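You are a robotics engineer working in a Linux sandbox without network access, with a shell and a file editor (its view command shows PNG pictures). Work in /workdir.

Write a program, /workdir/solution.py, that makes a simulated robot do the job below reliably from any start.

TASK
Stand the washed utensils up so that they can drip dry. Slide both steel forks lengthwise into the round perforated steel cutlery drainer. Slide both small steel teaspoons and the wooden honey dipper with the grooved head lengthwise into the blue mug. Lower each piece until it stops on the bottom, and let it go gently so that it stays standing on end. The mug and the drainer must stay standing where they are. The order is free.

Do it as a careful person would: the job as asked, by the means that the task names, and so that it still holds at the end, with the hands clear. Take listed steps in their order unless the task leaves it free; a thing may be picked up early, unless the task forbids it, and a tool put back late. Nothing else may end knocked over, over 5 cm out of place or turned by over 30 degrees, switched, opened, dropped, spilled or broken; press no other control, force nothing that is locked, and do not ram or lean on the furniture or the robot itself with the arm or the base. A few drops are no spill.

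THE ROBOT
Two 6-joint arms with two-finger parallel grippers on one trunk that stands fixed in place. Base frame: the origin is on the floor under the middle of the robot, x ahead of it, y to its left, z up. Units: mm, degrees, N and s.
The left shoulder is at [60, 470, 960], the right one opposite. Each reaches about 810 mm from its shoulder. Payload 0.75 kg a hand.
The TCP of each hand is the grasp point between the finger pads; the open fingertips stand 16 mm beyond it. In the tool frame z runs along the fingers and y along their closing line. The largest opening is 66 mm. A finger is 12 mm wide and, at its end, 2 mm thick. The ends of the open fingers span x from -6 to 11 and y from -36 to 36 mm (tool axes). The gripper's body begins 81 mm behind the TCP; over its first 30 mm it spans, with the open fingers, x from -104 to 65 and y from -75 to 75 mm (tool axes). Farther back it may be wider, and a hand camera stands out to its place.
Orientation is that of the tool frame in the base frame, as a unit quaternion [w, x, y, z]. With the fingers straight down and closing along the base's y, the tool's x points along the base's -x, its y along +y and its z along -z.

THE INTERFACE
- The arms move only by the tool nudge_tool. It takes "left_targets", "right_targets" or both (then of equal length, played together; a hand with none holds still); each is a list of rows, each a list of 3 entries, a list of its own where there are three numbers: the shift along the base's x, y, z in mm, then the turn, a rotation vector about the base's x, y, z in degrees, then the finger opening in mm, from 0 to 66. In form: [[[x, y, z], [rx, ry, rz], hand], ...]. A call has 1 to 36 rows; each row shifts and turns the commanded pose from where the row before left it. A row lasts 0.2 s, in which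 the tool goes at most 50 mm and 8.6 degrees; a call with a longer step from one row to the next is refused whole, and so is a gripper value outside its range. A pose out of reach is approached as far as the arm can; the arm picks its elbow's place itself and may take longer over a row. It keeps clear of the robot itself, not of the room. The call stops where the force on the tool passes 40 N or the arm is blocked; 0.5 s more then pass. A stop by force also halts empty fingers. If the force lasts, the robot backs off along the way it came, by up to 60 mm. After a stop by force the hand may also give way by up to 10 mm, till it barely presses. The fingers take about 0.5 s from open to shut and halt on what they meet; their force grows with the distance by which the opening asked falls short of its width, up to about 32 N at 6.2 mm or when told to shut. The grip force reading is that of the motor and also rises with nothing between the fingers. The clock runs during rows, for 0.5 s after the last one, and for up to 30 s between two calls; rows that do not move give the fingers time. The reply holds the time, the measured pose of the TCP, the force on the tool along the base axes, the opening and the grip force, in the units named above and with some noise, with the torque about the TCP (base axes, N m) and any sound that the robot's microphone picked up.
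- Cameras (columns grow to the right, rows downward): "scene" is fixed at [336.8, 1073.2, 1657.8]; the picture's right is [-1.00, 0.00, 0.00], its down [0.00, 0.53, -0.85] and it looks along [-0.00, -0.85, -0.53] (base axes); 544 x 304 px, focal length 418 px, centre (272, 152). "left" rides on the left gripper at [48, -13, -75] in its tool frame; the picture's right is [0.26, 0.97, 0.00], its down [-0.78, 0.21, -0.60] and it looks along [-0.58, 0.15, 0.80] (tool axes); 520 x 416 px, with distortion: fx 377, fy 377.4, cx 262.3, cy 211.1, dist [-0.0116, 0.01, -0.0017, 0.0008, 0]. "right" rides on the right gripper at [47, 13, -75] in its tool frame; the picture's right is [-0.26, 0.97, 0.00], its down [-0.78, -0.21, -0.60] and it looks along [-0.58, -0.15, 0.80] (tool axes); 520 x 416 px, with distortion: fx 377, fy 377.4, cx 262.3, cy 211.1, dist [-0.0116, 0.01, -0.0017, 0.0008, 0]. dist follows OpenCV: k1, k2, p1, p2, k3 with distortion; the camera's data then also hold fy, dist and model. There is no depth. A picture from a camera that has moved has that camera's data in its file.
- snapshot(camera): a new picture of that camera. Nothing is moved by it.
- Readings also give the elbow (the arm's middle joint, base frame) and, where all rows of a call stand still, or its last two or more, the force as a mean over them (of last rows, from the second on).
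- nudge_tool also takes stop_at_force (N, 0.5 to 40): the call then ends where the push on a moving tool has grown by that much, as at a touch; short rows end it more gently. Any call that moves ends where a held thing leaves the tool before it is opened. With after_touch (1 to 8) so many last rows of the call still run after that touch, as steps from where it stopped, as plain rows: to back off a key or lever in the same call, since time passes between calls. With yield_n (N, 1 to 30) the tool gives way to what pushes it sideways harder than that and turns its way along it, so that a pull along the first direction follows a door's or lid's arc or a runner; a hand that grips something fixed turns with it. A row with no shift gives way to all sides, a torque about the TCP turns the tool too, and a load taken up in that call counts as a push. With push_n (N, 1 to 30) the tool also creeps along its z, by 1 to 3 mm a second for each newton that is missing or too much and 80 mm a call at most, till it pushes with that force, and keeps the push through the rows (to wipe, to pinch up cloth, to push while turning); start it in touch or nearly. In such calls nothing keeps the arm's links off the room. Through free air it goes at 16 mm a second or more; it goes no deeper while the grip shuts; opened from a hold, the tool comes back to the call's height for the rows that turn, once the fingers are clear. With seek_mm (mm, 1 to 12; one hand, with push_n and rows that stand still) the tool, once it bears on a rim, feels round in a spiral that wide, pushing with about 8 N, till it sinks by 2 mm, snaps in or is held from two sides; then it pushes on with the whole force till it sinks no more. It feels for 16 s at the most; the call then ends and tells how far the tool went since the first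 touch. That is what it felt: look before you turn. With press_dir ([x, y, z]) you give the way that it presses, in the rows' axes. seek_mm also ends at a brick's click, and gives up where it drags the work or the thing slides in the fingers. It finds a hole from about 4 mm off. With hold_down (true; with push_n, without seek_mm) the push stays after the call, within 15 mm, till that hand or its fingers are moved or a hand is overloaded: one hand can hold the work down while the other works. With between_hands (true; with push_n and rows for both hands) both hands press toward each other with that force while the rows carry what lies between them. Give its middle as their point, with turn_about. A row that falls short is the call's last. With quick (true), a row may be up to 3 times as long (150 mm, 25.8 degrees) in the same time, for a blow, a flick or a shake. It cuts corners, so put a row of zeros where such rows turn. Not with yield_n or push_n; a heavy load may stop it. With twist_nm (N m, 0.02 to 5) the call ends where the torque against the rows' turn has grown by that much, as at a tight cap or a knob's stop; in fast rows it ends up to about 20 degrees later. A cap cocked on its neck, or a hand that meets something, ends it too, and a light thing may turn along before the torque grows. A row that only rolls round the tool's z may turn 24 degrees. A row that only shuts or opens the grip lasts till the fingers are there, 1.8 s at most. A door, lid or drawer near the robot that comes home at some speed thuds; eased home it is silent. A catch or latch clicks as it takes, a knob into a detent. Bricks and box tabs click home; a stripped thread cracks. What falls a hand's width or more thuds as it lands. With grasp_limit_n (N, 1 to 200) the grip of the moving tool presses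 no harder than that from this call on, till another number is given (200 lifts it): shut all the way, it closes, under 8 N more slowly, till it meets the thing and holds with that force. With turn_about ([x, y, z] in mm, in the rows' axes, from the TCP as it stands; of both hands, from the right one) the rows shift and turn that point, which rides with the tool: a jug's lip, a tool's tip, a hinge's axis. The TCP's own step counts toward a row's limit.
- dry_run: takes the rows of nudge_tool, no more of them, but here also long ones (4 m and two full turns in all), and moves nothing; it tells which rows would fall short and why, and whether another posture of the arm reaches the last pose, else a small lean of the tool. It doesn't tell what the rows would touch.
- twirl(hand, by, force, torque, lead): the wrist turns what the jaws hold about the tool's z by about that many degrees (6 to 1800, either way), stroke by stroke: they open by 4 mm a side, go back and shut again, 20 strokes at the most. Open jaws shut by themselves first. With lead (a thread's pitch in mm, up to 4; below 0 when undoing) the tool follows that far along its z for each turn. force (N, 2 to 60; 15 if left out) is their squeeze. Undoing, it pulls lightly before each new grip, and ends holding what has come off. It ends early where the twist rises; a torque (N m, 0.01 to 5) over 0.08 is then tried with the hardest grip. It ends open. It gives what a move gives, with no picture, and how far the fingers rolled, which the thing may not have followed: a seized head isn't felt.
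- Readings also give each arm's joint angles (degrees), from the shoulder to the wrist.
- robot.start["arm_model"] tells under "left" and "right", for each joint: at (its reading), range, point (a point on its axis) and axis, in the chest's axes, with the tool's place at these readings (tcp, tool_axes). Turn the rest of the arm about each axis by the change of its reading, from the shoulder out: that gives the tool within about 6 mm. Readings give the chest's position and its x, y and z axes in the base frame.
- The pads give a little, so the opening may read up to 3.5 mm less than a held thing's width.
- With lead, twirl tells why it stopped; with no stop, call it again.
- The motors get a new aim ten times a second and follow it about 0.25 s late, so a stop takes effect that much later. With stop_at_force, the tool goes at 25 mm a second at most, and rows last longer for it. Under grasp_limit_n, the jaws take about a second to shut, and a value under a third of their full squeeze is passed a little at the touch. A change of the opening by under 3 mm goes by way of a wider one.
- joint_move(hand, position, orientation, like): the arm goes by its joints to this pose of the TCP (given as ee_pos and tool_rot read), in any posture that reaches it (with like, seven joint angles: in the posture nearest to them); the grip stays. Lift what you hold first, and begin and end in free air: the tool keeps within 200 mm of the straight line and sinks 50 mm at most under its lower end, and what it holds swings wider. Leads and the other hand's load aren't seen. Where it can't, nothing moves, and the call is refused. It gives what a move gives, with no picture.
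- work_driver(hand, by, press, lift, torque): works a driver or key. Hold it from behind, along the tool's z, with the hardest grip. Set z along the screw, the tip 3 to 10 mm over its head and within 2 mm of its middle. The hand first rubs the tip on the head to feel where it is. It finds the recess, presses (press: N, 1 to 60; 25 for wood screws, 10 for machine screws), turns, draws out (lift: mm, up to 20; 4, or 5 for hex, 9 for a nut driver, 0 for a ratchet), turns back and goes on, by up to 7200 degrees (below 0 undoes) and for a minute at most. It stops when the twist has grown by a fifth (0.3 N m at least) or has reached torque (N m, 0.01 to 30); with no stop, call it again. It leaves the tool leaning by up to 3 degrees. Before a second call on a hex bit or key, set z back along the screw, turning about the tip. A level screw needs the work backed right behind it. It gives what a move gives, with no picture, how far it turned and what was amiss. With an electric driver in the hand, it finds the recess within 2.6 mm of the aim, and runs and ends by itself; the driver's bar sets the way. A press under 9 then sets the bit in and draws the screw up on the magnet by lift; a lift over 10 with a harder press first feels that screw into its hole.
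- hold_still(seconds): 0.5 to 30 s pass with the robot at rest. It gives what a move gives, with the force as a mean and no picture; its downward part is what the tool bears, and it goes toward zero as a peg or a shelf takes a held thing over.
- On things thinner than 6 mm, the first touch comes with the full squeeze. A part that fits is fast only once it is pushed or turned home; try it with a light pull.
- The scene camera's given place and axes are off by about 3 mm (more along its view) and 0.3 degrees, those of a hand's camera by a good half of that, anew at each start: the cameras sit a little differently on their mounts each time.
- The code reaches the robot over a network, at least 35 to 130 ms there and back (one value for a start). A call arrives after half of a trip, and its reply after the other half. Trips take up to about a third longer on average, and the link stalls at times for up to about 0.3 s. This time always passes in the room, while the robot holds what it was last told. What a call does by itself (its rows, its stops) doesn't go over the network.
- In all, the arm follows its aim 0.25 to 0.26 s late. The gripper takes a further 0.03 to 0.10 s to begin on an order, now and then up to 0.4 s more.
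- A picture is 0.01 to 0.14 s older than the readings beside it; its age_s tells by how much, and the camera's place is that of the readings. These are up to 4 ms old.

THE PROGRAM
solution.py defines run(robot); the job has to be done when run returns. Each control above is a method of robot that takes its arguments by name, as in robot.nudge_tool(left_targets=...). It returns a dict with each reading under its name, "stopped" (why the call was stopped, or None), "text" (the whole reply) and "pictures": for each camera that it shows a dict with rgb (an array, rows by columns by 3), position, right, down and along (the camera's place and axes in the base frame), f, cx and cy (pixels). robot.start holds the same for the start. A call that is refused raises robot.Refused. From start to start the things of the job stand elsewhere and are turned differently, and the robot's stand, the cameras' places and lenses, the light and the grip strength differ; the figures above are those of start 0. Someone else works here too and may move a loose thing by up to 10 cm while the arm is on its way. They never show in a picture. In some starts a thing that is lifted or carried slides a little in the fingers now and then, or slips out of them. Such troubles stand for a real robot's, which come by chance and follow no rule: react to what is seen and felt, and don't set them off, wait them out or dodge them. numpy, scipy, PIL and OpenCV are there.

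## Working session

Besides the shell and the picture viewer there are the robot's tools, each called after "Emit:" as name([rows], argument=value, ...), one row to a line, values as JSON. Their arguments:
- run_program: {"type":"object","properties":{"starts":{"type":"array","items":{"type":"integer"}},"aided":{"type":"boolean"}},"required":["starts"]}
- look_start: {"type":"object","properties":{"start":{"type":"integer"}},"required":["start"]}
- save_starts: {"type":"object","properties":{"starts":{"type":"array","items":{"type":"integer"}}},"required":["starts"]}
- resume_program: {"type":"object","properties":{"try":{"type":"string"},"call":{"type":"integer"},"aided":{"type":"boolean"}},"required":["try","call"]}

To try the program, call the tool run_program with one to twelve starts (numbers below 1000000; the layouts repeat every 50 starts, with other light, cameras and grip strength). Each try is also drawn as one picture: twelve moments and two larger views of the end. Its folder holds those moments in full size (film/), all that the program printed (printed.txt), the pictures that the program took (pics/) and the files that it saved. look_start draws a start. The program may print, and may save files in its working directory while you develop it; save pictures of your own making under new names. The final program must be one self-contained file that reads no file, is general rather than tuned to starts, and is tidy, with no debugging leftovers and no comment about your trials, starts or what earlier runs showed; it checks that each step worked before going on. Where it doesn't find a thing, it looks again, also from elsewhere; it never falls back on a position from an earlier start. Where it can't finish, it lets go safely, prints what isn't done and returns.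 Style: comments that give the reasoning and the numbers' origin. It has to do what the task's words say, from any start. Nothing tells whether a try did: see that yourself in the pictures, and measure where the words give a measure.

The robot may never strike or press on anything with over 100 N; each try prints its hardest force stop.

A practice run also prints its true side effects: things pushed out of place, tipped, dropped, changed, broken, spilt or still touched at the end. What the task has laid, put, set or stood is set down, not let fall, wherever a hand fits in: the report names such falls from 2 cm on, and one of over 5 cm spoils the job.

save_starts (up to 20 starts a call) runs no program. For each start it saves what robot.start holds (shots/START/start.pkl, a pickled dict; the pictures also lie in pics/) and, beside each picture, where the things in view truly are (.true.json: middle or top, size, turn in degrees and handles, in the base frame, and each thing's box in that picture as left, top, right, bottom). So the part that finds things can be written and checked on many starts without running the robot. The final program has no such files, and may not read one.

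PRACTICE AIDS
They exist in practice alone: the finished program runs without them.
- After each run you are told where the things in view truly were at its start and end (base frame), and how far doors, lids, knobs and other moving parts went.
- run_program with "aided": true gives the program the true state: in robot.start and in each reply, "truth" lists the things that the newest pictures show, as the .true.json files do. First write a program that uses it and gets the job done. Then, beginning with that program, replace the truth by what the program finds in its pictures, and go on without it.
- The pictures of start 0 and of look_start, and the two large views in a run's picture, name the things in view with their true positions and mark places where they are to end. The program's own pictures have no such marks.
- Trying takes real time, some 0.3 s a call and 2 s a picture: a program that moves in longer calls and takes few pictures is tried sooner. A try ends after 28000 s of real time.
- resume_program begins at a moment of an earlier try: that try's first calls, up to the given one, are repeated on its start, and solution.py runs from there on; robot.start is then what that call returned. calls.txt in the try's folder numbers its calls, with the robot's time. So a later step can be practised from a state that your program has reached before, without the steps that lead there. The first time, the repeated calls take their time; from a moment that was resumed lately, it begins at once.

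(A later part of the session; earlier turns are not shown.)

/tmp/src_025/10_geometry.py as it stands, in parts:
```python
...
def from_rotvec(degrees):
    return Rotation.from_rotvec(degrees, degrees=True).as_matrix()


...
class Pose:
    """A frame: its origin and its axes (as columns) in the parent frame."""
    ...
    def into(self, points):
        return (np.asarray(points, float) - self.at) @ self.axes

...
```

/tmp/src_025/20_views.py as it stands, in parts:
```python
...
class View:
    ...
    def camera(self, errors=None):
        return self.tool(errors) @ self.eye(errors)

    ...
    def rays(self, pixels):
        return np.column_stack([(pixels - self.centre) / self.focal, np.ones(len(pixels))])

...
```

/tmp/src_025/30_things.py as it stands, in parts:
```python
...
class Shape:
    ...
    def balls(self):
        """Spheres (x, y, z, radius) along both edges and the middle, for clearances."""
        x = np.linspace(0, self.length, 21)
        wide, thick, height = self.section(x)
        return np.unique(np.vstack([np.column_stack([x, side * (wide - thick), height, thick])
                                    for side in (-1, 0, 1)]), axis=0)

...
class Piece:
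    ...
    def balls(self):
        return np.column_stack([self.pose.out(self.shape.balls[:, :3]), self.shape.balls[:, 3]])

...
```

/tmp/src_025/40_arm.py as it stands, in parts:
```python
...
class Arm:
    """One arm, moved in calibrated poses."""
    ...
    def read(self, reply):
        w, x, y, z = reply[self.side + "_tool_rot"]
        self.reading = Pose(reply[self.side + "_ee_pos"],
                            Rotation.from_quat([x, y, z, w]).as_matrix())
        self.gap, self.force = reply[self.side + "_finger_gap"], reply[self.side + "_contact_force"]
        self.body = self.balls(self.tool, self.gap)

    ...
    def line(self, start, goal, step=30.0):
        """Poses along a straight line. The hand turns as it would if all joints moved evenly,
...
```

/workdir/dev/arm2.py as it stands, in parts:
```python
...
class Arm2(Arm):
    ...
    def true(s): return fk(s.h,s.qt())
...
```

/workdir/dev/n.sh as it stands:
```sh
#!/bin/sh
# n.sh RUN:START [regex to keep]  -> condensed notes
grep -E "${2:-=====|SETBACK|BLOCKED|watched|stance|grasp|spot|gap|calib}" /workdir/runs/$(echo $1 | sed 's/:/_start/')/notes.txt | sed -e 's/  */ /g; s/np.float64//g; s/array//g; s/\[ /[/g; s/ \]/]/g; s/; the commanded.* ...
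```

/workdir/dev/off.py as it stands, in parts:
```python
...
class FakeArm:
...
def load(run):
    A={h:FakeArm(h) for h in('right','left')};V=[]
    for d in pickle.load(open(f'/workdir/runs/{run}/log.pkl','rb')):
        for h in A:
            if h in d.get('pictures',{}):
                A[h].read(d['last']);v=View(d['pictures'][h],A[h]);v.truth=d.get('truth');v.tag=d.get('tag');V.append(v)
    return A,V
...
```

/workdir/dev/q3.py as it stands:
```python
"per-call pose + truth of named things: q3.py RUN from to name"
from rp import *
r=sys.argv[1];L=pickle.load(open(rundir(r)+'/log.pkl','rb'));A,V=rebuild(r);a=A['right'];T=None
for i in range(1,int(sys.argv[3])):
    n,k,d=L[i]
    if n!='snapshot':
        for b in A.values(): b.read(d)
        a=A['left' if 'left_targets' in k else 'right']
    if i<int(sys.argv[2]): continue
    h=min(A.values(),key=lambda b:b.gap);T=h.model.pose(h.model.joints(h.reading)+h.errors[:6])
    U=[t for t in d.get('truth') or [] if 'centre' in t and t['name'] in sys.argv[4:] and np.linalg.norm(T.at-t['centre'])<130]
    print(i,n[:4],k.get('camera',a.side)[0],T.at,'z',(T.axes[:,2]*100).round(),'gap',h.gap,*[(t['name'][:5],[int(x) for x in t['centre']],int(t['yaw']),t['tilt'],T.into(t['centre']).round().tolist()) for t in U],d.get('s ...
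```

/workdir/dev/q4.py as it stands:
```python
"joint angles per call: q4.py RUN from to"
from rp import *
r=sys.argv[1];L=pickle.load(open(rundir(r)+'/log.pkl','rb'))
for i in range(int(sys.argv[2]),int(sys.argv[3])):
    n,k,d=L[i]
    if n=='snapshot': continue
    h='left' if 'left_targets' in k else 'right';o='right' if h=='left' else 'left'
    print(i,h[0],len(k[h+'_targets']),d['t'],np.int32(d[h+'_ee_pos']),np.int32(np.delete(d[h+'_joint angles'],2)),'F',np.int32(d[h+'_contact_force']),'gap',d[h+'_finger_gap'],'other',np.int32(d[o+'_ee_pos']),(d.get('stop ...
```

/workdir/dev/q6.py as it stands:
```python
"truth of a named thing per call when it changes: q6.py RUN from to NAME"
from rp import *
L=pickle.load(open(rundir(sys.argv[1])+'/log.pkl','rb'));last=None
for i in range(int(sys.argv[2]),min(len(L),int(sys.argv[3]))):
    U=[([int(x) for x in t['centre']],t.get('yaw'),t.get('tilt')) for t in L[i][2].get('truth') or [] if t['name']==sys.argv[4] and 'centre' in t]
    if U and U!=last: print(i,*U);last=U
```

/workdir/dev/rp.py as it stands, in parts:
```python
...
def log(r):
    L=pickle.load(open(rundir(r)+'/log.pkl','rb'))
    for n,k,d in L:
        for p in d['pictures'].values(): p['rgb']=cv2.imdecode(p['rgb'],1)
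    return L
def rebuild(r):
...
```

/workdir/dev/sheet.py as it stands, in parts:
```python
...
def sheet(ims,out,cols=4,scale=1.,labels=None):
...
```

View /workdir/v/a.png

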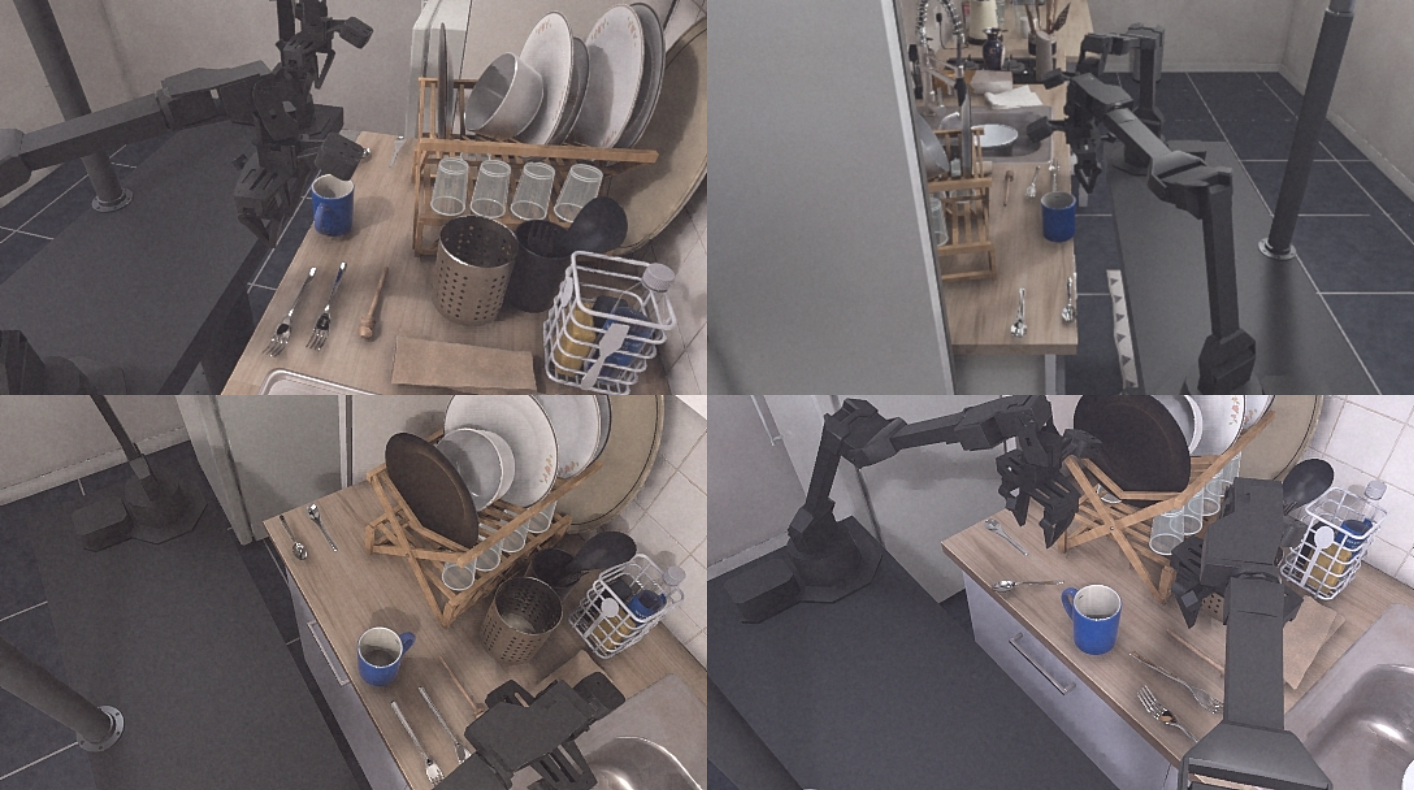

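```bash
cd /workdir; python3 - <<'E'
import glob,json,pickle,numpy as np,collections
names=collections.Counter()
for s in range(50):
    T={}
    for f in glob.glob(f'shots/{s}/**/*.true.json',recursive=True)+glob.glob(f'shots/{s}/*.true.json'):
        j=json.load(open(f))
        for t in (j if isinstance(j,list) else j.get('things',[])):
            T[t['name']]=t
    for n,t in T.items():
        if 'pivot' in t or 'moves' in t or 'fridge' in n: names[n]+=1
    if s in(0,9,43,49,3):
        print(s,[{k:v for k,v in t.items() if k in('name','centre','pivot','axis','size','yaw')} for n,t in T.items() if 'moves' in t or 'fridge' in n])
print(names)
E
sed -n 1,140p src/30_things.py | grep -n "class Plan" ; grep -n "class Plan" -A110 src/30_things.py
```

```text
0 []
3 []
9 [{'name': 'tap spout', 'centre': [649.0, -706.0, 1189.0], 'axis': [0.0, 0.0, 1.0], 'pivot': [725.0, -794.0, 900.0]}]
43 []
49 []
Counter({'tap spout': 1})
222:class Plan:
223-    """The worktop from above: per cell the median warmth of all views, less the wood's.
224-
225-    What lies flat comes out sharp; what is tall falls elsewhere in each view and fades."""
226-
227-    CELL = 2.0
228-    UNSEEN = -0.3  # stands in as the warmth of cells that no view shows; cold like the floor
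229-
230-    def __init__(self, views, vessels):
231-        low, high = REACH
232-        x, y = np.mgrid[low[0]:high[0]:self.CELL, low[1]:high[1]:self.CELL]
233-        self.views, self.points = views, np.dstack([x, y, np.full_like(x, COUNTER + 6)])
234-        layers, edges = [], 0j
235-        for view in views:
236-            pixels = view.pixels(self.points)
237-            field = view.edges[BLURS[1]].copy()
238-            for vessel in vessels:
239-                cv2.fillConvexPoly(field, cv2.convexHull(np.int32(view.pixels(vessel.hull()))), 0)
240-            field = view.sample(field, pixels)
241-            layers.append(np.ma.array(view.sample(view.warmth, pixels) - view.arm.wood,
242-                                      mask=field[..., 2] < 0.99))
243-            # The chain rule carries each edge's normal from the picture into the plan.
244-            normal = np.sqrt(field[..., 0] + 1j * field[..., 1])
245-            dx, dy = ((step * normal.conj()).real for step in np.gradient(pixels @ [1, 1j]))
246-            edges += np.abs(normal) ** 2 * np.exp(2j * np.arctan2(dy, dx))
247-        layers = np.ma.stack(layers)
248-        self.warmth = np.ma.median(layers, axis=0).filled(self.UNSEEN)
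249-        self.edges = edges / (layers.count(axis=0) + 0.5)
250-
251-    def morph(self, mask, how, width):
252-        size = int(width / self.CELL) | 1
253-        kernel = cv2.getStructuringElement(cv2.MORPH_ELLIPSE, (size, size))
254-        return cv2.morphologyEx(np.uint8(mask), how, kernel) > 0
255-
256-    @cached_property
257-    def bare(self):
258-        """Cells that are nearer to the wood's warmth than to that of any piece."""
259-        return self.morph(np.abs(cv2.blur(self.warmth, (3, 3))) < 0.045, cv2.MORPH_OPEN, 10)
260-
261-    @cached_property
262-    def worktop(self):
263-        """Bare wood and what lies on it or over its edge, but no broad patch (sink, floor)."""
264-        broad = self.morph(self.warmth < 0.4 * STEEL, cv2.MORPH_OPEN, 50)
265-        return self.morph(self.bare, cv2.MORPH_DILATE, 60) & ~self.morph(broad, cv2.MORPH_DILATE, 6)
266-
267-    def likeness(self, warmth):
268-        """1 where a cell of the worktop has that colour, 0 on wood and off the worktop."""
269-        near, weight = (cv2.GaussianBlur(np.float32(layer), (0, 0), 15 / self.CELL)
270-                        for layer in (self.warmth * self.bare, self.bare))
271-        share = (self.warmth - near / (weight + 0.02)) / warmth
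272-        return np.clip(1.6 * share - 0.2, 0, 1) * self.worktop * (self.warmth < 0.75 * BAMBOO)
273-
274-    def candidates(self, shape, count):
275-        """The few places where colour and edges fit a shape best, as (colour, middle, yaw)."""
276-        maps = np.float32([self.likeness(shape.warmth), self.edges.real, self.edges.imag])
277-        best, colours, yaws = np.zeros(maps.shape)
278-        for yaw in range(0, 360, 4):
279-            colour, *edge = (cv2.filter2D(layer, -1, stencil, borderType=cv2.BORDER_CONSTANT)
280-                             for layer, stencil in zip(maps, shape.stencils(yaw, self.CELL)))
281-            score = (colour + 5 * sum(edge)) * self.worktop  # blurred edges reach only 0.25
282-            better = score > best
283-            best[better], colours[better], yaws[better] = score[better], colour[better], yaw
284-        for _ in range(count):
285-            cell = np.unravel_index(best.argmax(), best.shape)
286-            yield colours[cell], np.append(self.points[cell][:2], COUNTER), yaws[cell]
287-            offset = (self.points - self.points[cell]) @ turn("z", yaws[cell])
288-            best[(np.abs(offset[..., 0]) < shape.length / 2) & (np.abs(offset[..., 1]) < 12)] = 0
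289-
290-    def pieces(self, shapes):
291-        """Everything that looks like a utensil, likeliest first, each by its best-fitting shape."""
292-        finds, kept, off_worktop = [], [], self.distances(self.worktop)
293-        for shape in shapes:
294-            for colour, middle, yaw in self.candidates(shape, 7):
295-                if colour > 0.25:  # steel mirrors the wood, so only a part of it need look cold
296-                    line = middle + np.outer(shape.stations - shape.length / 2, level(yaw))
297-                    finds.append(fit_lying(seeing(self.views, line), shape, middle, yaw))
298-                    finds[-1].score *= (colour * np.mean(off_worktop(finds[-1].spine) < 15)) ** 0.5
299-        # A spoon's outline also fits a part of a fork, so the longer shape gets a slight lead.
300-        for piece in sorted(finds, key=lambda piece: -piece.score * piece.shape.length ** 0.3):
301-            if piece.score > 0.2 and not any(piece.overlaps(other) for other in kept):
302-                kept.append(piece)
303-        return kept
304-
305-    def distances(self, mask):
306-        """A function that gives the horizontal distance of points from the masked cells."""
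307-        field = self.CELL * (distance_transform_edt(~mask) - distance_transform_edt(mask))
308-        if not mask.any():
309-            field[:] = 1000.0
310-
311-        def distance(points):
312-            cells = np.rint((points[..., :2] - self.points[0, 0, :2]) / self.CELL).astype(int)
313-            cells = np.clip(cells, 0, np.array(mask.shape) - 1)
314-            return field[cells[..., 0], cells[..., 1]]
315-
316-        return distance
317-
318-    @cached_property
319-    def rack(self):
320-        """Footprint of the bamboo dish rack with all that lies behind it; None unless the outer
321-        corners of both its feet, 240 mm apart, are seen. Its taller parts smear out behind them."""
322-        bamboo = self.morph(self.warmth > 0.75 * BAMBOO, cv2.MORPH_OPEN, 6)
323-        _, patches = cv2.connectedComponents(np.uint8(self.morph(bamboo, cv2.MORPH_DILATE, 12)))
324-        areas = np.bincount(patches.ravel(), bamboo.ravel()) * self.CELL ** 2
325-        points = self.points[bamboo & (areas[patches] > 1000)]  # more than the dipper's head
326-        if not len(points):
327-            return None
328-        feet = points[points[:, 0] < points[:, 0].min() + 100]
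329-        left, right = (feet[(feet @ level(toward)).argmax()] for toward in (135, -135))
330-        note("rack", np.linalg.norm(left - right), bearing(left - right) - 90, (left + right) / 2)
331-        if abs(np.linalg.norm(left - right) - 240) > 30:
332-            return None
```

```bash
cd /workdir/dev; python3 rp.py 025:43 3 0.8 22-39 && echo ok
```

```text
ok
```

View /workdir/v/a.png

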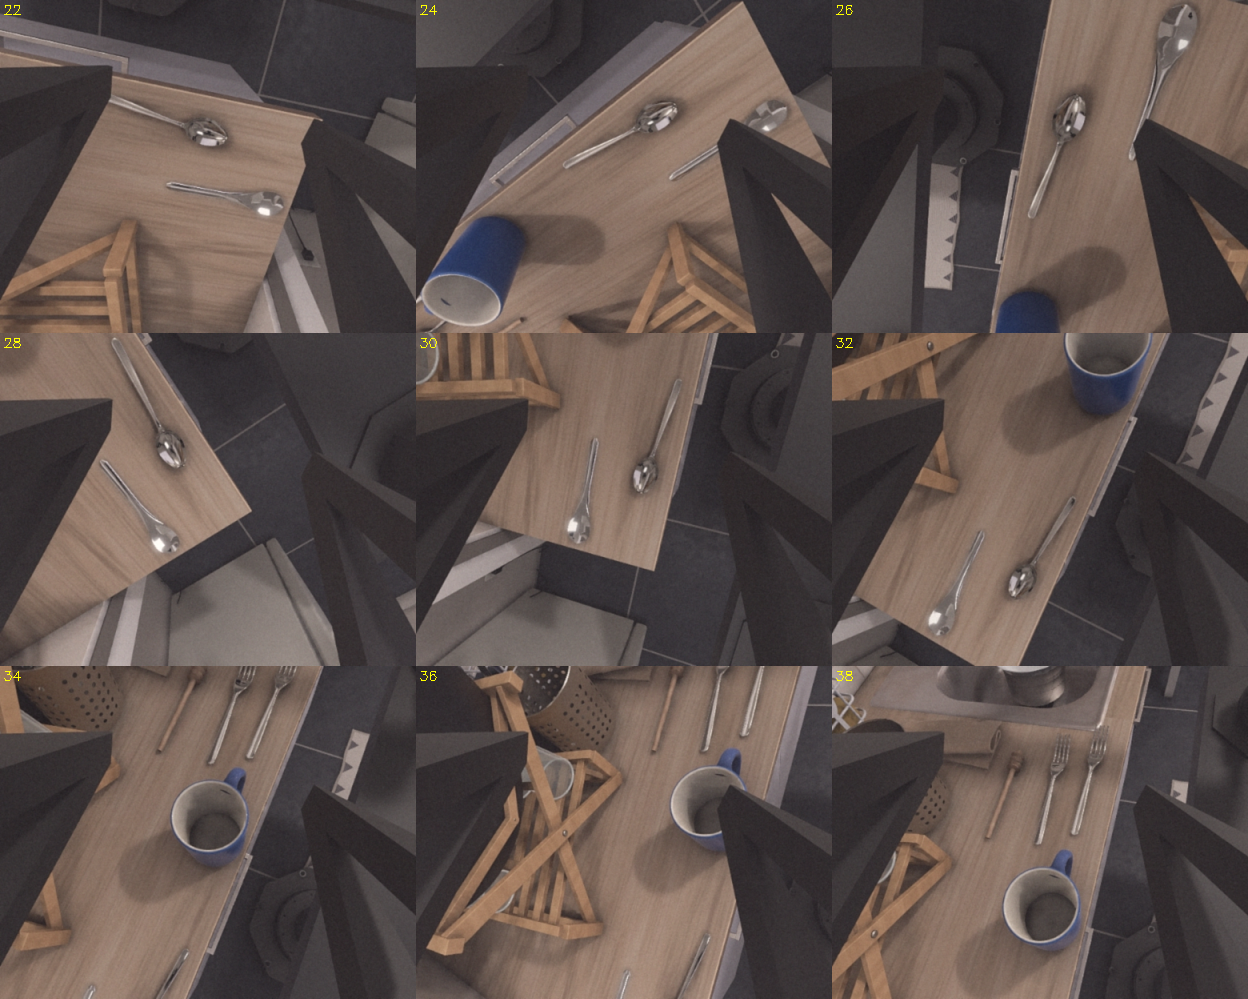

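```bash
cd /workdir/dev; cat > fr.py <<'E'
from rp import *
A,V=rebuild('025:43')
def bp(v,px,z):
    c=v.camera();r=c.axes@v.rays(np.array([px],float))[0];return c.at+r*(z-c.at[2])/r[2]
print('corner',bp(V[28],(313.7,222.5),900),bp(V[30],(297.5,296),900),'end',bp(V[30],(60,235),900),'front',bp(V[30],(350,0),900))
print('grey',bp(V[28],(340,257),0),bp(V[30],(287.5,365),0))
print('foot',bp(V[28],(214,324),0),bp(V[30],(151,320),0),bp(V[30],(159,262),0))
L=log('025:43');p=L[0][2]['pictures']['scene']
im=[cv2.resize(p['rgb'][:150,250:420,::-1],None,fx=4,fy=4,interpolation=cv2.INTER_CUBIC)]
cv2.imwrite('../v/b.png',im[0])
ims=[]
for s in range(50):
    d=pickle.load(open(f'../shots/{s}/start.pkl','rb'));p=d['pictures']['scene']
    if p['position'][0]<100 and len(ims)<6 and s not in (9,49): ims.append(p['rgb'][...,::-1]);print(s,p['position'])
sheet(ims,'/workdir/v/a.png',2,1.3,range(6))
E
python3 fr.py
```

```text
corner [302.2 365.6 900. ] [301.7 363.9 900. ] end [589.8 373.  900. ] front [317.   79.7 900. ]
grey [ 334.  1011.2    0. ] [ 324.9 1005.6    0. ]
foot [902. 987.   0.] [ 885.  1003.5    0. ] [889.5 759.2   0. ]
6 [ -75.2 -978.1 1855.2]
10 [-284.8 -443.5 2096.2]
11 [-134.  -428.  1627.2]
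13 [-291.6 -277.8 1676.9]
19 [-147.4 -315.6 1754.3]
21 [ -239.3 -1146.8  2148.2]
```

View /workdir/v/a.png

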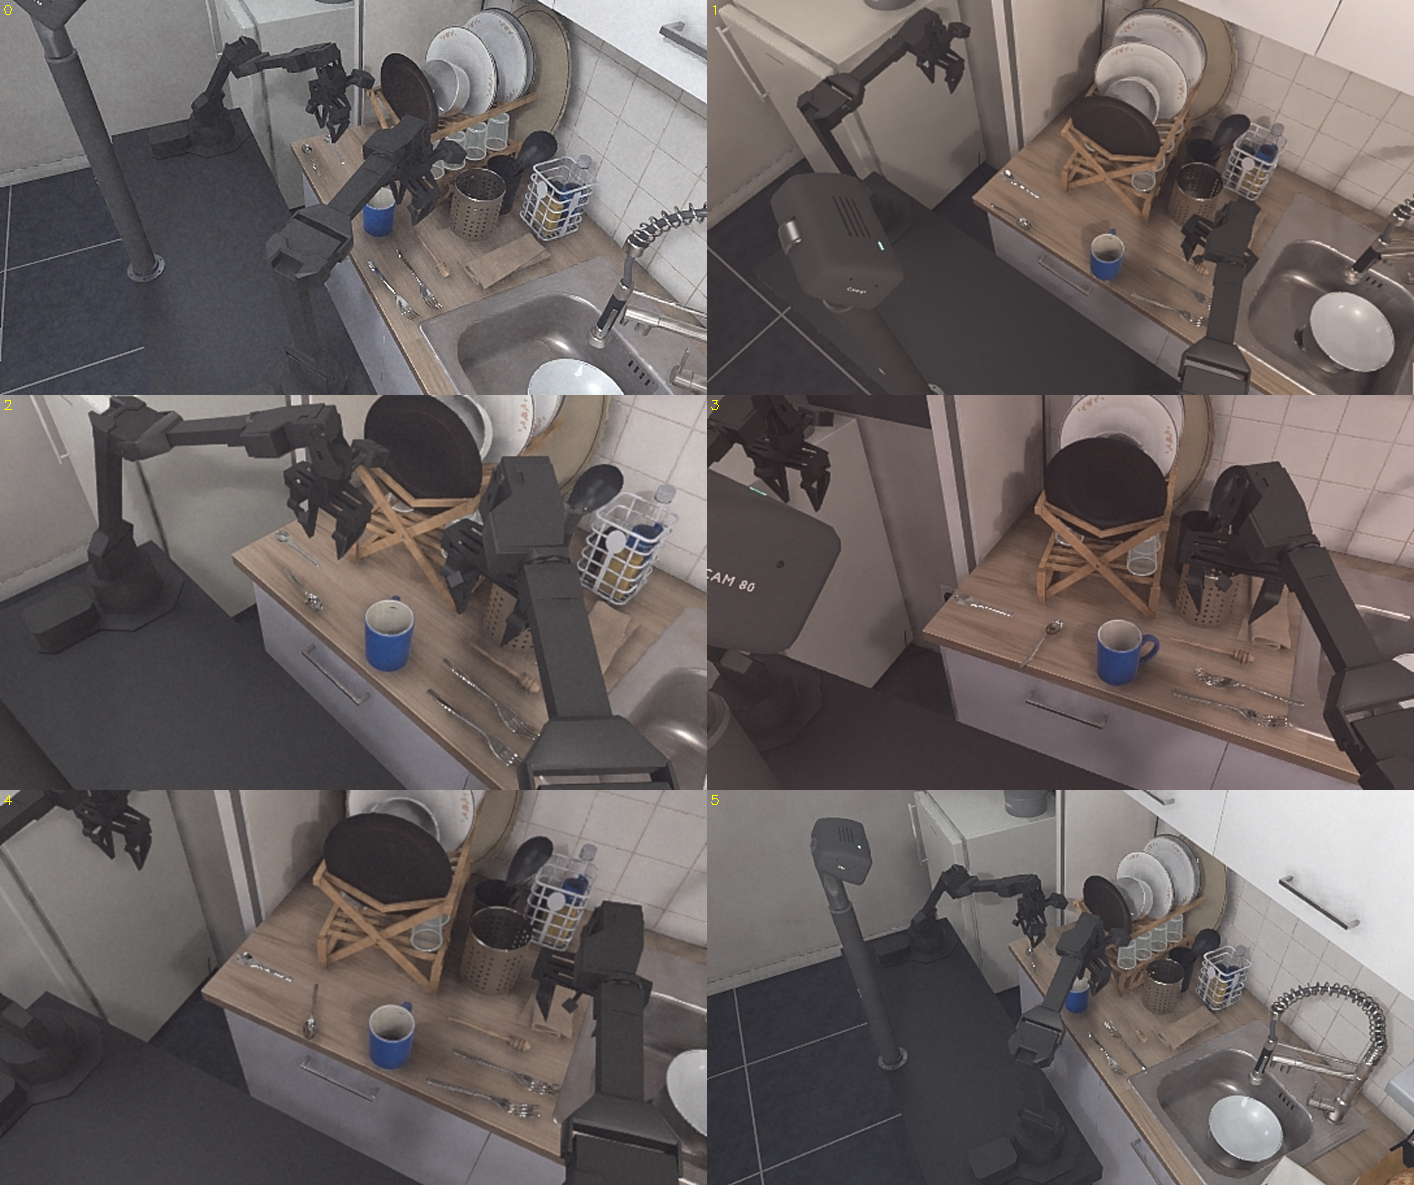

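View /workdir/v/b.png

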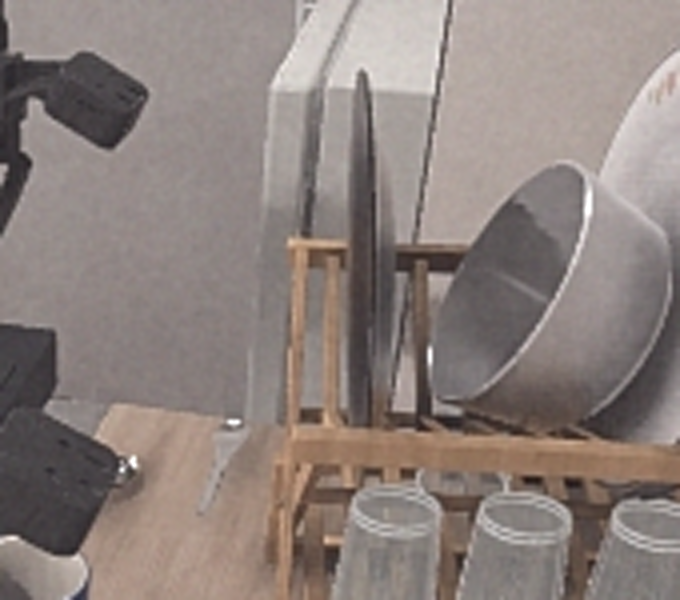

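```bash
cd /workdir/dev; cat > fr.py <<'E'
from rp import *
def cam(s):
    p=pickle.load(open(f'../shots/{s}/start.pkl','rb'))['pictures']['scene'];return p,Pose(p['position'],np.column_stack([p['right'],p['down'],p['along']]))
ims=[]
for s in (13,19,10,0):
    p,c=cam(s)
    x,y=np.mgrid[950:200:-1.5,650:50:-1.5];P=np.dstack([x,y,np.full_like(x,900)]);q=c.into(P)
    px=q[...,:2]/q[...,2:]*p['f']+[p['cx'],p['cy']]
    im=cv2.remap(p['rgb'][...,::-1].copy(),np.float32(px),None,cv2.INTER_CUBIC)
    for X in range(300,950,100): r=int((950-X)/1.5);cv2.line(im,(0,r),(999,r),(0,255,0),1);cv2.putText(im,str(X),(0,r),0,.4,(0,255,255))
    for Y in range(100,650,100): r=int((650-Y)/1.5);cv2.line(im,(r,0),(r,999),(0,255,0),1);cv2.putText(im,str(Y),(r,490),0,.4,(0,255,255))
    ims.append(im)
cv2.imwrite('../v/a.png',np.hstack(ims))
E
python3 fr.py && echo ok
```

```text
ok
```

View /workdir/v/a.png

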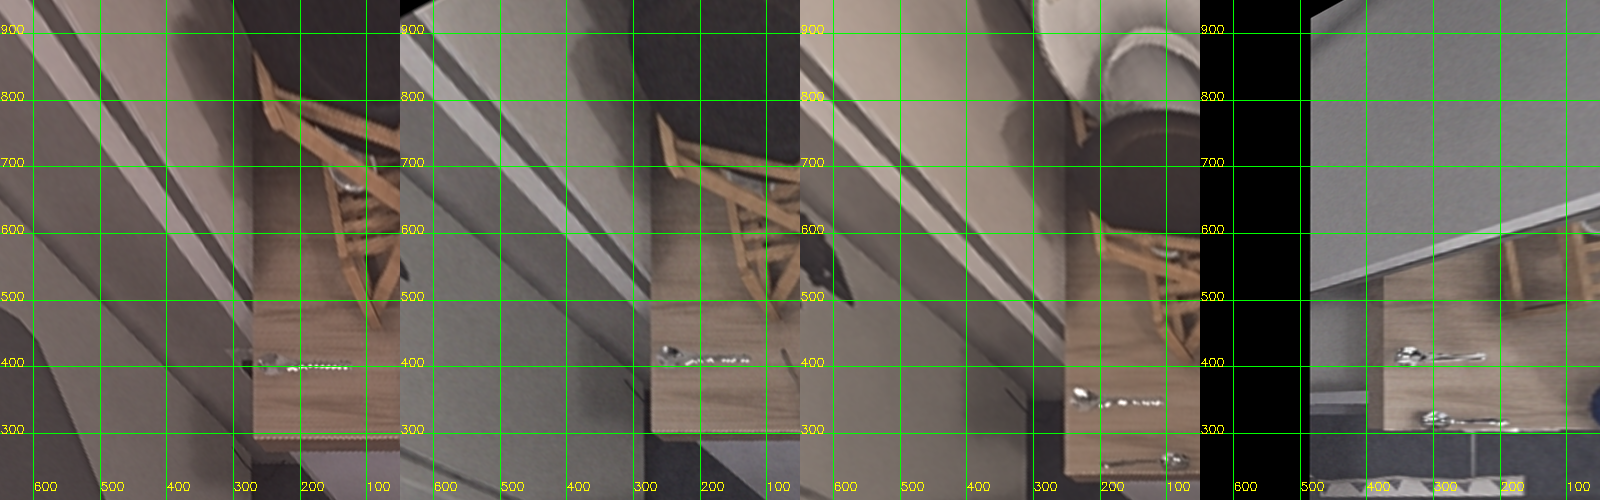

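```bash
cd /workdir/dev; cat > fr.py <<'E'
from rp import *
def cam(s):
    p=pickle.load(open(f'../shots/{s}/start.pkl','rb'))['pictures']['scene'];return p,Pose(p['position'],np.column_stack([p['right'],p['down'],p['along']]))
for s,px in ((6,(707,113)),(10,(707,90)),(10,(463,0)),(21,(473,50)),(9,(707,27))):
    p,c=cam(s);r=c.axes@np.append((np.array(px)/1.3-[p['cx'],p['cy']])/p['f'],1)
    print(s,[(c.at+r*(z-c.at[2])/r[2]) for z in (1400,1450,1500)])
import glob
done=set()
out={}
for d in sorted(glob.glob('../runs/02[0235]_*')+glob.glob('../runs/019_*'),reverse=True):
    s=int(d.split('start')[1])
    if s in done or not os.path.exists(d+'/log.pkl'): continue
    done.add(s);L=pickle.load(open(d+'/log.pkl','rb'));S={}
    for n,k,x in L[:40]:
        for t in x.get('truth') or []: S.setdefault(t['name'],t)
    if 'tap spout' not in S: continue
    o=np.array(S['tap spout']['pivot'])-[775-302,-694-365,900];out[s]=o
    print(s,o[:2],*[(n[:7],(np.array(S[n]['centre'])-o)[:2].astype(int).tolist()) for n in ('bamboo dish rack','cutlery drainer','utensil pot','nylon fork','wire caddy') if n in S])
pickle.dump(out,open('corner.pkl','wb'))
E
python3 fr.py
```

```text
6 [array([ 672.2, -550.5, 1400. ]), array([ 590.1, -597.5, 1450. ]), array([ 508. , -644.4, 1500. ])]
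10 [array([ 679.9, -518.8, 1400. ]), array([ 610.6, -513.3, 1450. ]), array([ 541.3, -507.9, 1500. ])]
10 [array([ 644.6,  -28.9, 1400. ]), array([ 577.9,  -58.7, 1450. ]), array([ 511.1,  -88.4, 1500. ])]
21 [array([ 676.2, -123.4, 1400. ]), array([ 615. , -191.8, 1450. ]), array([ 553.8, -260.2, 1500. ])]
9 [array([ 670.1, -248.1, 1400. ]), array([ 599.4, -275.4, 1450. ]), array([ 528.8, -302.6, 1500. ])]
9 [252. 265.] ('bamboo ', [349, -271]) ('cutlery', [308, -494]) ('utensil', [407, -453]) ('nylon f', [398, -479])
44 [252. 315.] ('bamboo ', [349, -271]) ('cutlery', [308, -494]) ('utensil', [407, -453]) ('nylon f', [398, -479]) ('wire ca', [482, -565])
43 [302. 365.] ('bamboo ', [349, -271]) ('cutlery', [308, -494]) ('utensil', [407, -453]) ('nylon f', [398, -479])
40 [302. 315.] ('bamboo ', [349, -271]) ('cutlery', [308, -494]) ('utensil', [407, -453]) ('nylon f', [397, -479]) ('wire ca', [482, -565])
23 [252. 315.] ('bamboo ', [349, -271]) ('cutlery', [280, -505]) ('utensil', [407, -453]) ('nylon f', [397, -479]) ('wire ca', [482, -565])
39 [252. 315.] ('bamboo ', [349, -271]) ('cutlery', [267, -516]) ('utensil', [407, -453]) ('nylon f', [398, -479]) ('wire ca', [482, -565])
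38 [302. 365.] ('bamboo ', [349, -271]) ('cutlery', [275, -518]) ('utensil', [407, -453]) ('nylon f', [398, -479])
34 [352. 365.] ('bamboo ', [349, -271]) ('cutlery', [269, -499]) ('nylon f', [398, -479])
32 [252. 365.] ('bamboo ', [349, -271]) ('cutlery', [308, -494]) ('nylon f', [398, -479])
18 [302. 365.] ('bamboo ', [349, -271]) ('cutlery', [308, -494]) ('utensil', [407, -453]) ('nylon f', [398, -479])Traceback (most recent call last):
  File "/workdir/dev/fr.py", line 18, in <module>
    print(s,o[:2],*[(n[:7],(np.array(S[n]['centre'])-o)[:2].astype(int).tolist()) for n in ('bamboo dish rack','cutlery drainer','utensil pot','nylon fork','wire caddy') if n in S])
                                     ~~~~^^^^^^^^^^
KeyError: 'centre'
```

```bash
cd /workdir/dev; ./n.sh 025:49 '=====|SETBACK|BLOCKED|watched|stance|grasp|spot|raising|inspected|rack' 170 | head -44; python3 ev.py 025_start49 | tail -22;  python3 ev.py 020_start20 | grep -i -E "nylon|black|pot|drainer"
```

```text
[39] rack 242.4 10.94 [437. 15. 906.]
[39] ===== fork right [284.9 -308.1 905.4] 0.46
[45] inspected drainer [558.8 -181.2 1034.] None []
[45] grasp fork 20 0 0 83.9 0.0
[59] stance -1 0 180 0 9 [-22.3 0. 0.] 29.05 513.56 16.02 42.06 4.19
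[59] raising -1 60 0 1 [50. 0. 0.] 54.67
[59] stance 1 84 210 0 12 [5.6 -12.6 0.] 32.68 476.6 12.66 28.78 3.01
[59] raising 1 -100 40 2 [50. 0. 0.] 276.64
[60] stance -1.0 0 180 0 9 [-22.3 0. 0.] 29.05 513.56 16.02 42.06 3.63
[72] watched 2 [7.7 -2.8 0.] 0.22 [-1.2 -0. 8.1]
[72] stance -1.0 0 180 0 12 [-15.3 0. 0.] 35.26 508.19 14.38 43.71 2.63
[85] SETBACK the right arm was stopped: stopped in row 2 (right hand): the held thing left the tool 0.0
[93] inspected drainer [559. -181.6 1030.4] None [('fork', 0.25, ([33.9, 9. , -42.2]))]
[130] ===== fork right [349. -236.8 906.] 0.44
[131] grasp fork none
[131] grasp fork 98 0 0 56.51 0.0
[146] spot [35.5 -27.6 0.] 0.0 1.26
[161] grasp fork 20 0 0 28.66 0.0
[176] stance -1 12 180 0 9 [-21.8 -4.6 0.] 29.05 13.85 13.03 27.11 1.78
[176] raising -1 220 -40 1 [-23.3 193.4 -19.7] 111.96
[176] stance 1 72 180 0 9 [-6.9 -21.2 0.] 29.05 11.11 13.03 41.94 2.04
[176] raising 1 0 0 1 [-11.6 96.7 -9.9] 18.9
[177] stance 1.0 72 180 0 9 [-6.9 -21.2 0.] 29.05 11.11 13.03 41.94 1.54
[189] watched 2 [0.5 1.1 0.] 0.3 [-1.9 0. -2.3]
[189] stance 1.0 72 180 0 9 [-6.9 -21.2 0.] 29.05 11.11 13.83 41.26 1.07
[215] inspected drainer [558.5 -182. 1030.4] None [('fork', 0.25, ([33.5, 9.5, -40.8])), ('fork', 0.18, ([-10.1, -38.1, -35.2]))]
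[215] ===== teaspoon left [357.2 234.1 902.3] 0.45
[222] inspected mug [311.4 -77.2 996.5] 95.0 []
[222] grasp teaspoon 14 -5 0 14.05 1.56
[240] stance -1 -24 0 0 12 [7.3 -3.3 0.] 14.72 466.77 9.75 35.28 1.91
[240] raising -1 -260 40 1 [-53.9 -139.9 -4.] 250.69
[240] stance 1 -84 300 -16 15 [-9.2 2.8 0.] 6.44 497.75 7.99 13.79 6.89
[240] raising 1 0 0 1 [-3.9 -139.9 -4.] 25.74
[241] stance 1.0 -84 300 -16 15 [-9.2 2.8 0.] 6.44 497.75 7.99 13.79 6.38
[253] watched 2 [4.1 0.7 -0.] 0.31 [3.1 0. -3.3]
[253] stance 1.0 -84 300 -16 15 [-9.2 2.8 0.] 6.44 497.75 3.58 15.34 10.65
[279] inspected mug [311.2 -76.7 995.9] 95.0 [('teaspoon', 0.29, ([-24.4, -10.2, -21.7]))]
[279] ===== teaspoon left [303.2 96.6 906.6] 0.38
[279] grasp teaspoon none
[279] grasp teaspoon 45 0 0 12.57 0.23
[295] spot [3.7 104.9 0.] 90.0 7.44
[310] grasp teaspoon 14 0 0 19.77 0.0
[325] stance -1 -36 30 0 15 [8.1 -0.9 0.] 9.67 5.48 9.69 25.18 3.15
[325] raising -1 0 40 1 [86.7 59.6 -3.5] 34.02
025_start49
   85 175.0 stopped in row 2 (right hand): the held thing left the tool; the commanded pose is now the measured one
   85 175.0 MOVED nylon fork 19 [ 666. -157.  993.] 20.0 24 hands [194, 661]
   147 279.0 MOVED fork 31 [ 352. -235.  942.] -83.0 0 hands [6, 637]
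   148 280.8 MOVED fork 43 [ 385. -263.  941.] -83.0 0 hands [6, 666]
   149 282.3 MOVED fork 18 [ 387. -264.  923.] -83.0 0 hands [6, 674]
   151 284.2 MOVED fork 5 [ 388. -264.  918.] -83.0 0 hands [6, 676]
   153 286.2 MOVED fork 6 [ 388. -264.  912.] -83.0 0 hands [6, 679]
   160 294.4 MOVED honey dipper 22 [ 441. -227.  909.] -155.0 86 hands [67, 656]
   296 569.3 MOVED teaspoon 29 [307.  95. 936.] 149.0 0 hands [555, 23]
   309 585.6 MOVED teaspoon 78 [316. 174. 907.] -122.0 0 hands [639, 23]
   444 822.2 MOVED honey dipper 30 [ 440. -226.  939.] -124.0 87 hands [13, 642]
   445 823.8 MOVED honey dipper 29 [ 412. -235.  941.] -119.0 87 hands [13, 644]
   446 825.4 MOVED honey dipper 18 [ 409. -236.  922.] -118.0 86 hands [12, 652]
   448 827.3 MOVED honey dipper 5 [ 410. -236.  917.] -118.0 86 hands [13, 654]
   450 829.2 MOVED honey dipper 5 [ 409. -236.  912.] -119.0 86 hands [13, 656]
   457 837.0 MOVED honey dipper 6 [ 418. -234.  909.] -169.0 86 hands [17, 657]
   506 916.3 in hand honey dipper [-54.9  -1.9  13. ] -> [-52.   -1.7   4.5] gap 10.9
   196 386.1 MOVED cutlery drainer 4 [ 608. -180.  970.] -71.0 2 hands [122, 659]
   199 389.8 MOVED nylon fork 18 [ 715. -157.  993.] 22.0 24 hands [199, 692]
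```

```bash
cd /workdir/dev; python3 q4.py 025:49 73 88; python3 q3.py 025:49 59 88 fork "cutlery drainer" | grep -v snap | cut -c1-230;  python3 q6.py 025:49 59 95 fork | cut -c1-200 | tail
```

```text
73 r 2 158.1 [ 490 -178 1261] [  51    3   94 -112   55  -68] F [13 13  2] gap 10.6 other [ 298  355 1189]  
74 r 5 159.6 [ 489 -181 1239] [  50    3   98 -115   56  -63] F [2 2 6] gap 10.6 other [ 298  355 1189]  
75 r 4 161.0 [ 489 -182 1224] [  50    4  100 -116   58  -60] F [1 1 6] gap 10.6 other [ 298  355 1189]  
76 r 4 162.4 [ 489 -180 1208] [  51    5  102 -118   60  -57] F [2 1 6] gap 10.6 other [ 298  355 1189]  
77 r 3 163.5 [ 489 -180 1197] [  51    6  103 -119   60  -56] F [1 1 6] gap 10.6 other [ 298  355 1189]  
78 r 4 164.9 [ 489 -181 1180] [  51    7  105 -120   62  -53] F [1 1 6] gap 10.6 other [ 298  355 1189]  
79 r 13 168.1 [ 490 -184 1115] [  50   13  111 -124   68  -42] F [1 3 7] gap 10.6 other [ 297  355 1189]  
80 r 5 169.6 [ 489 -181 1093] [  51   15  112 -125   71  -39] F [1 1 5] gap 10.6 other [ 297  355 1189]  
81 r 4 171.0 [ 489 -182 1081] [  51   17  113 -126   72  -36] F [2 3 6] gap 10.6 other [ 297  355 1190]  
82 r 2 172.0 [ 490 -182 1078] [  51   17  113 -126   73  -36] F [2 2 5] gap 10.6 other [ 297  355 1190]  
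83 r 2 172.9 [ 489 -182 1075] [  51   18  113 -127   73  -36] F [3 3 6] gap 10.6 other [ 297  355 1190]  
84 r 2 173.9 [ 490 -182 1073] [  50   18  113 -127   73  -35] F [1 2 6] gap 10.6 other [ 297  355 1190]  
85 r 2 175.0 [ 490 -182 1071] [  50   18  113 -127   73  -35] F [ 0 -2  0] gap 0.0 other [ 297  355 1190] stopped in row 2 (right hand): the held thing left the tool; 
86 r 3 176.6 [ 490 -182 1071] [  50   18  113 -127   73  -35] F [-1 -1  0] gap 24.0 other [ 298  356 1190]  
87 r 2 177.6 [ 490 -182 1071] [  50   18  113 -127   73  -35] F [ 0 -1  0] gap 24.0 other [ 298  356 1190]  
59 nudg r [ 286.6 -382.9  917.5] z [   0.   -0. -100.] gap 10.8 ('fork', [288, -305, 911], 91, 0, [-78.0, -2.0, 6.0]) 
60 nudg r [ 345.4 -209.1 1116.7] z [ 88. -47.  -5.] gap 10.6 ('fork', [358, -215, 1040], -50, 94, [-76.0, -2.0, 18.0]) 
61 nudg r [ 500.9 -179.2 1257.9] z [97.  1. 23.] gap 10.6 ('fork', [534, -177, 1188], -3, 108, [-76.0, -2.0, 16.0]) 
62 nudg l [ 501.6 -178.8 1259.4] z [97.  1. 23.] gap 10.6 ('fork', [533, -177, 1189], -3, 107, [-76.0, -2.0, 14.0]) 
63 nudg l [ 501.9 -178.6 1259.6] z [97.  1. 23.] gap 10.6 ('fork', [534, -176, 1189], -3, 107, [-76.0, -2.0, 15.0]) 
65 nudg r [ 478.5 -180.  1273.9] z [97.  1. 24.] gap 10.6 ('fork', [510, -178, 1204], -3, 108, [-76.0, -2.0, 14.0]) 
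67 nudg l [ 477.6 -180.  1273.5] z [97.  0. 24.] gap 10.6 ('fork', [510, -179, 1203], -3, 107, [-76.0, -1.0, 14.0]) 
69 nudg r [ 496.4 -182.  1265.5] z [97. -0. 25.] gap 10.6 ('fork', [529, -180, 1196], -1, 108, [-75.0, -2.0, 14.0]) 
71 nudg l [ 497.4 -182.1 1266.4] z [97. -0. 25.] gap 10.6 ('fork', [530, -180, 1197], -1, 108, [-75.0, -2.0, 14.0]) 
72 nudg l [ 497.7 -181.8 1266.5] z [97. -0. 25.] gap 10.6 ('fork', [530, -179, 1197], -1, 108, [-75.0, -2.0, 14.0]) 
73 nudg r [ 487.6 -176.9 1263.8] z [97. -0. 25.] gap 10.6 ('fork', [521, -176, 1194], -4, 108, [-76.0, -2.0, 15.0]) 
74 nudg r [ 486.5 -179.3 1242.2] z [97.  0. 25.] gap 10.6 ('fork', [519, -177, 1173], -2, 108, [-75.0, -2.0, 14.0]) 
75 nudg r [ 486.7 -180.6 1227. ] z [97. -0. 25.] gap 10.6 ('fork', [519, -178, 1157], -2, 108, [-76.0, -2.0, 14.0]) 
76 nudg r [ 486.8 -178.4 1211.3] z [97.  0. 26.] gap 10.6 ('fork', [520, -176, 1142], -2, 108, [-75.0, -2.0, 14.0]) 
77 nudg r [ 486.7 -177.6 1200. ] z [97.  0. 25.] gap 10.6 ('fork', [520, -176, 1131], -3, 108, [-75.0, -2.0, 15.0]) 
78 nudg r [ 486.8 -178.4 1183.1] z [97. -0. 25.] gap 10.6 ('fork', [520, -177, 1114], -3, 108, [-75.0, -2.0, 15.0]) 
79 nudg r [ 487.6 -181.1 1117.7] z [97. -0. 25.] gap 10.6 ('fork', [520, -180, 1048], -3, 107, [-76.0, -1.0, 14.0]) 
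80 nudg r [ 486.2 -178.1 1095.6] z [97.  0. 25.] gap 10.6 ('fork', [519, -177, 1026], -3, 108, [-76.0, -1.0, 14.0]) 
81 nudg r [ 486.7 -178.4 1083.6] z [97.  0. 26.] gap 10.6 ('fork', [520, -176, 1014], -2, 108, [-76.0, -2.0, 14.0]) 
82 nudg r [ 487.  -178.2 1081. ] z [97.  0. 26.] gap 10.6 ('fork', [520, -176, 1012], -2, 108, [-75.0, -2.0, 14.0]) 
83 nudg r [ 486.9 -178.4 1078.3] z [97.  0. 26.] gap 10.6 ('fork', [520, -176, 1009], -2, 108, [-76.0, -2.0, 14.0]) 
84 nudg r [ 487.3 -178.5 1076. ] z [97.  0. 26.] gap 10.6 ('fork', [521, -177, 1007], -2, 108, [-75.0, -1.0, 15.0]) 
85 nudg r [ 487.2 -179.1 1074.3] z [97.  0. 26.] gap 0.0 ('fork', [586, -171, 991], -169, 68, [-106.0, -7.0, 74.0]) stopped in row 2 (right hand): the held thing left the tool; the commanded pose is now the measured one
86 nudg r [ 487.3 -179.1 1074.3] z [97.  0. 26.] gap 24.0 ('fork', [586, -171, 991], -169, 68, [-106.0, -7.0, 74.0]) 
87 nudg r [ 487.3 -179.1 1074.4] z [97. -0. 26.] gap 24.0 ('fork', [586, -171, 991], -169, 68, [-106.0, -7.0, 74.0]) 
76 ([520, -176, 1142], -2.0, 108) ([352, -236, 911], -83.0, 0)
77 ([520, -176, 1131], -3.0, 108) ([352, -236, 911], -83.0, 0)
78 ([520, -177, 1114], -3.0, 108) ([352, -236, 911], -83.0, 0)
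79 ([520, -180, 1048], -3.0, 107) ([352, -236, 911], -83.0, 0)
80 ([519, -177, 1026], -3.0, 108) ([352, -236, 911], -83.0, 0)
81 ([520, -176, 1014], -2.0, 108) ([352, -236, 911], -83.0, 0)
82 ([520, -176, 1012], -2.0, 108) ([352, -236, 911], -83.0, 0)
83 ([520, -176, 1009], -2.0, 108) ([352, -236, 911], -83.0, 0)
84 ([521, -177, 1007], -2.0, 108) ([352, -236, 911], -83.0, 0)
85 ([586, -171, 991], -169.0, 68) ([352, -236, 911], -83.0, 0)
```

```bash
cd /workdir/dev; cat > env.py <<'E'
"least distance of the arms from unmodelled fixtures over all rows: env.py RUNGLOB"
from rp import *
import glob
def box(P,lo,hi): return np.linalg.norm(np.maximum(0,np.maximum(lo-P,P-hi)),axis=1)
B={'door':([214,25,0],[900,60,3000]),'cupb':([270,-3000,1450],[900,0,3000]),'pot':([362,-500,900],[480,-400,1150]),'caddy':([427,-620,900],[540,-510,1120]),'tap':([370,-1100,900],[500,-940,1450])}
A={h:FakeArm(h) for h in('right','left')}
for d in sorted(sum((glob.glob('../runs/'+g) for g in sys.argv[1:]),[])):
    if not os.path.exists(d+'/log.pkl'): continue
    L=pickle.load(open(d+'/log.pkl','rb'))
    o=next(np.array(t['centre'])-[349,-271,1021] for n,k,x in L for t in x.get('truth') or [] if t['name']=='bamboo dish rack' and 'centre' in t)
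    m={b:(999,0) for b in B}
    for i,(n,k,x) in enumerate(L):
        if n=='nudge_tool':
            h='left' if 'left_targets' in k else 'right';a=A[h];p=a.reading
            for s,r,g in k[h+'_targets']:
                p=Pose(p.at+s,from_rotvec(r)@p.axes);S=Arm.balls(a,p,g)
                for b,(lo,hi) in B.items(): m[b]=min(m[b],(int((box(S[:,:3]-o,np.array(lo),np.array(hi))-S[:,3]).min()),i))
        if n!='snapshot':
            for a in A.values(): a.read(x)
    print(d[8:],o[:2],*[f'{b} {v[0]}@{v[1]}' for b,v in m.items() if v[0]<40])
E
python3 env.py '020_*' '022_*' '023_*' '025_*'
```

```text
020_start20 [302. 315.] door 27@308 pot 34@40
020_start21 [302. 265.] pot 35@151
020_start23 [252. 315.] door 39@1 pot 37@546 caddy 30@586
020_start26 [302. 315.]
020_start27 [352. 315.]
020_start28 [302. 315.] pot 35@598
020_start29 [252. 315.]
020_start30 [352. 315.]
022_start31 [352. 265.] door -2@246
022_start32 [252. 365.] door -17@171 pot 21@143
022_start34 [352. 365.] door 23@227
022_start35 [302. 265.] pot 34@432
022_start36 [252. 265.] door 26@238
022_start37 [302. 315.]
022_start38 [302. 365.] door 22@230
022_start39 [252. 315.] door 39@1
023_start23 [252. 315.] door 39@1 caddy 37@226
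023_start29 [252. 315.] pot 27@149 caddy 19@151
023_start40 [302. 315.]
023_start41 [302. 315.]
023_start42 [302. 315.]
023_start43 [302. 365.] door -17@226
023_start45 [302. 265.]
023_start46 [302. 265.] pot 36@135
023_start48 [302. 265.] door 20@349 pot 38@44
025_start2 [352. 365.] door 29@331
025_start20 [302. 315.] door 31@250 pot 36@40
025_start43 [302. 365.] door -17@228
025_start44 [252. 315.] door 39@1 caddy 36@107
025_start45 [302. 265.]
025_start46 [302. 265.] pot 32@173
025_start49 [252. 315.]
025_start9 [252. 265.]
```

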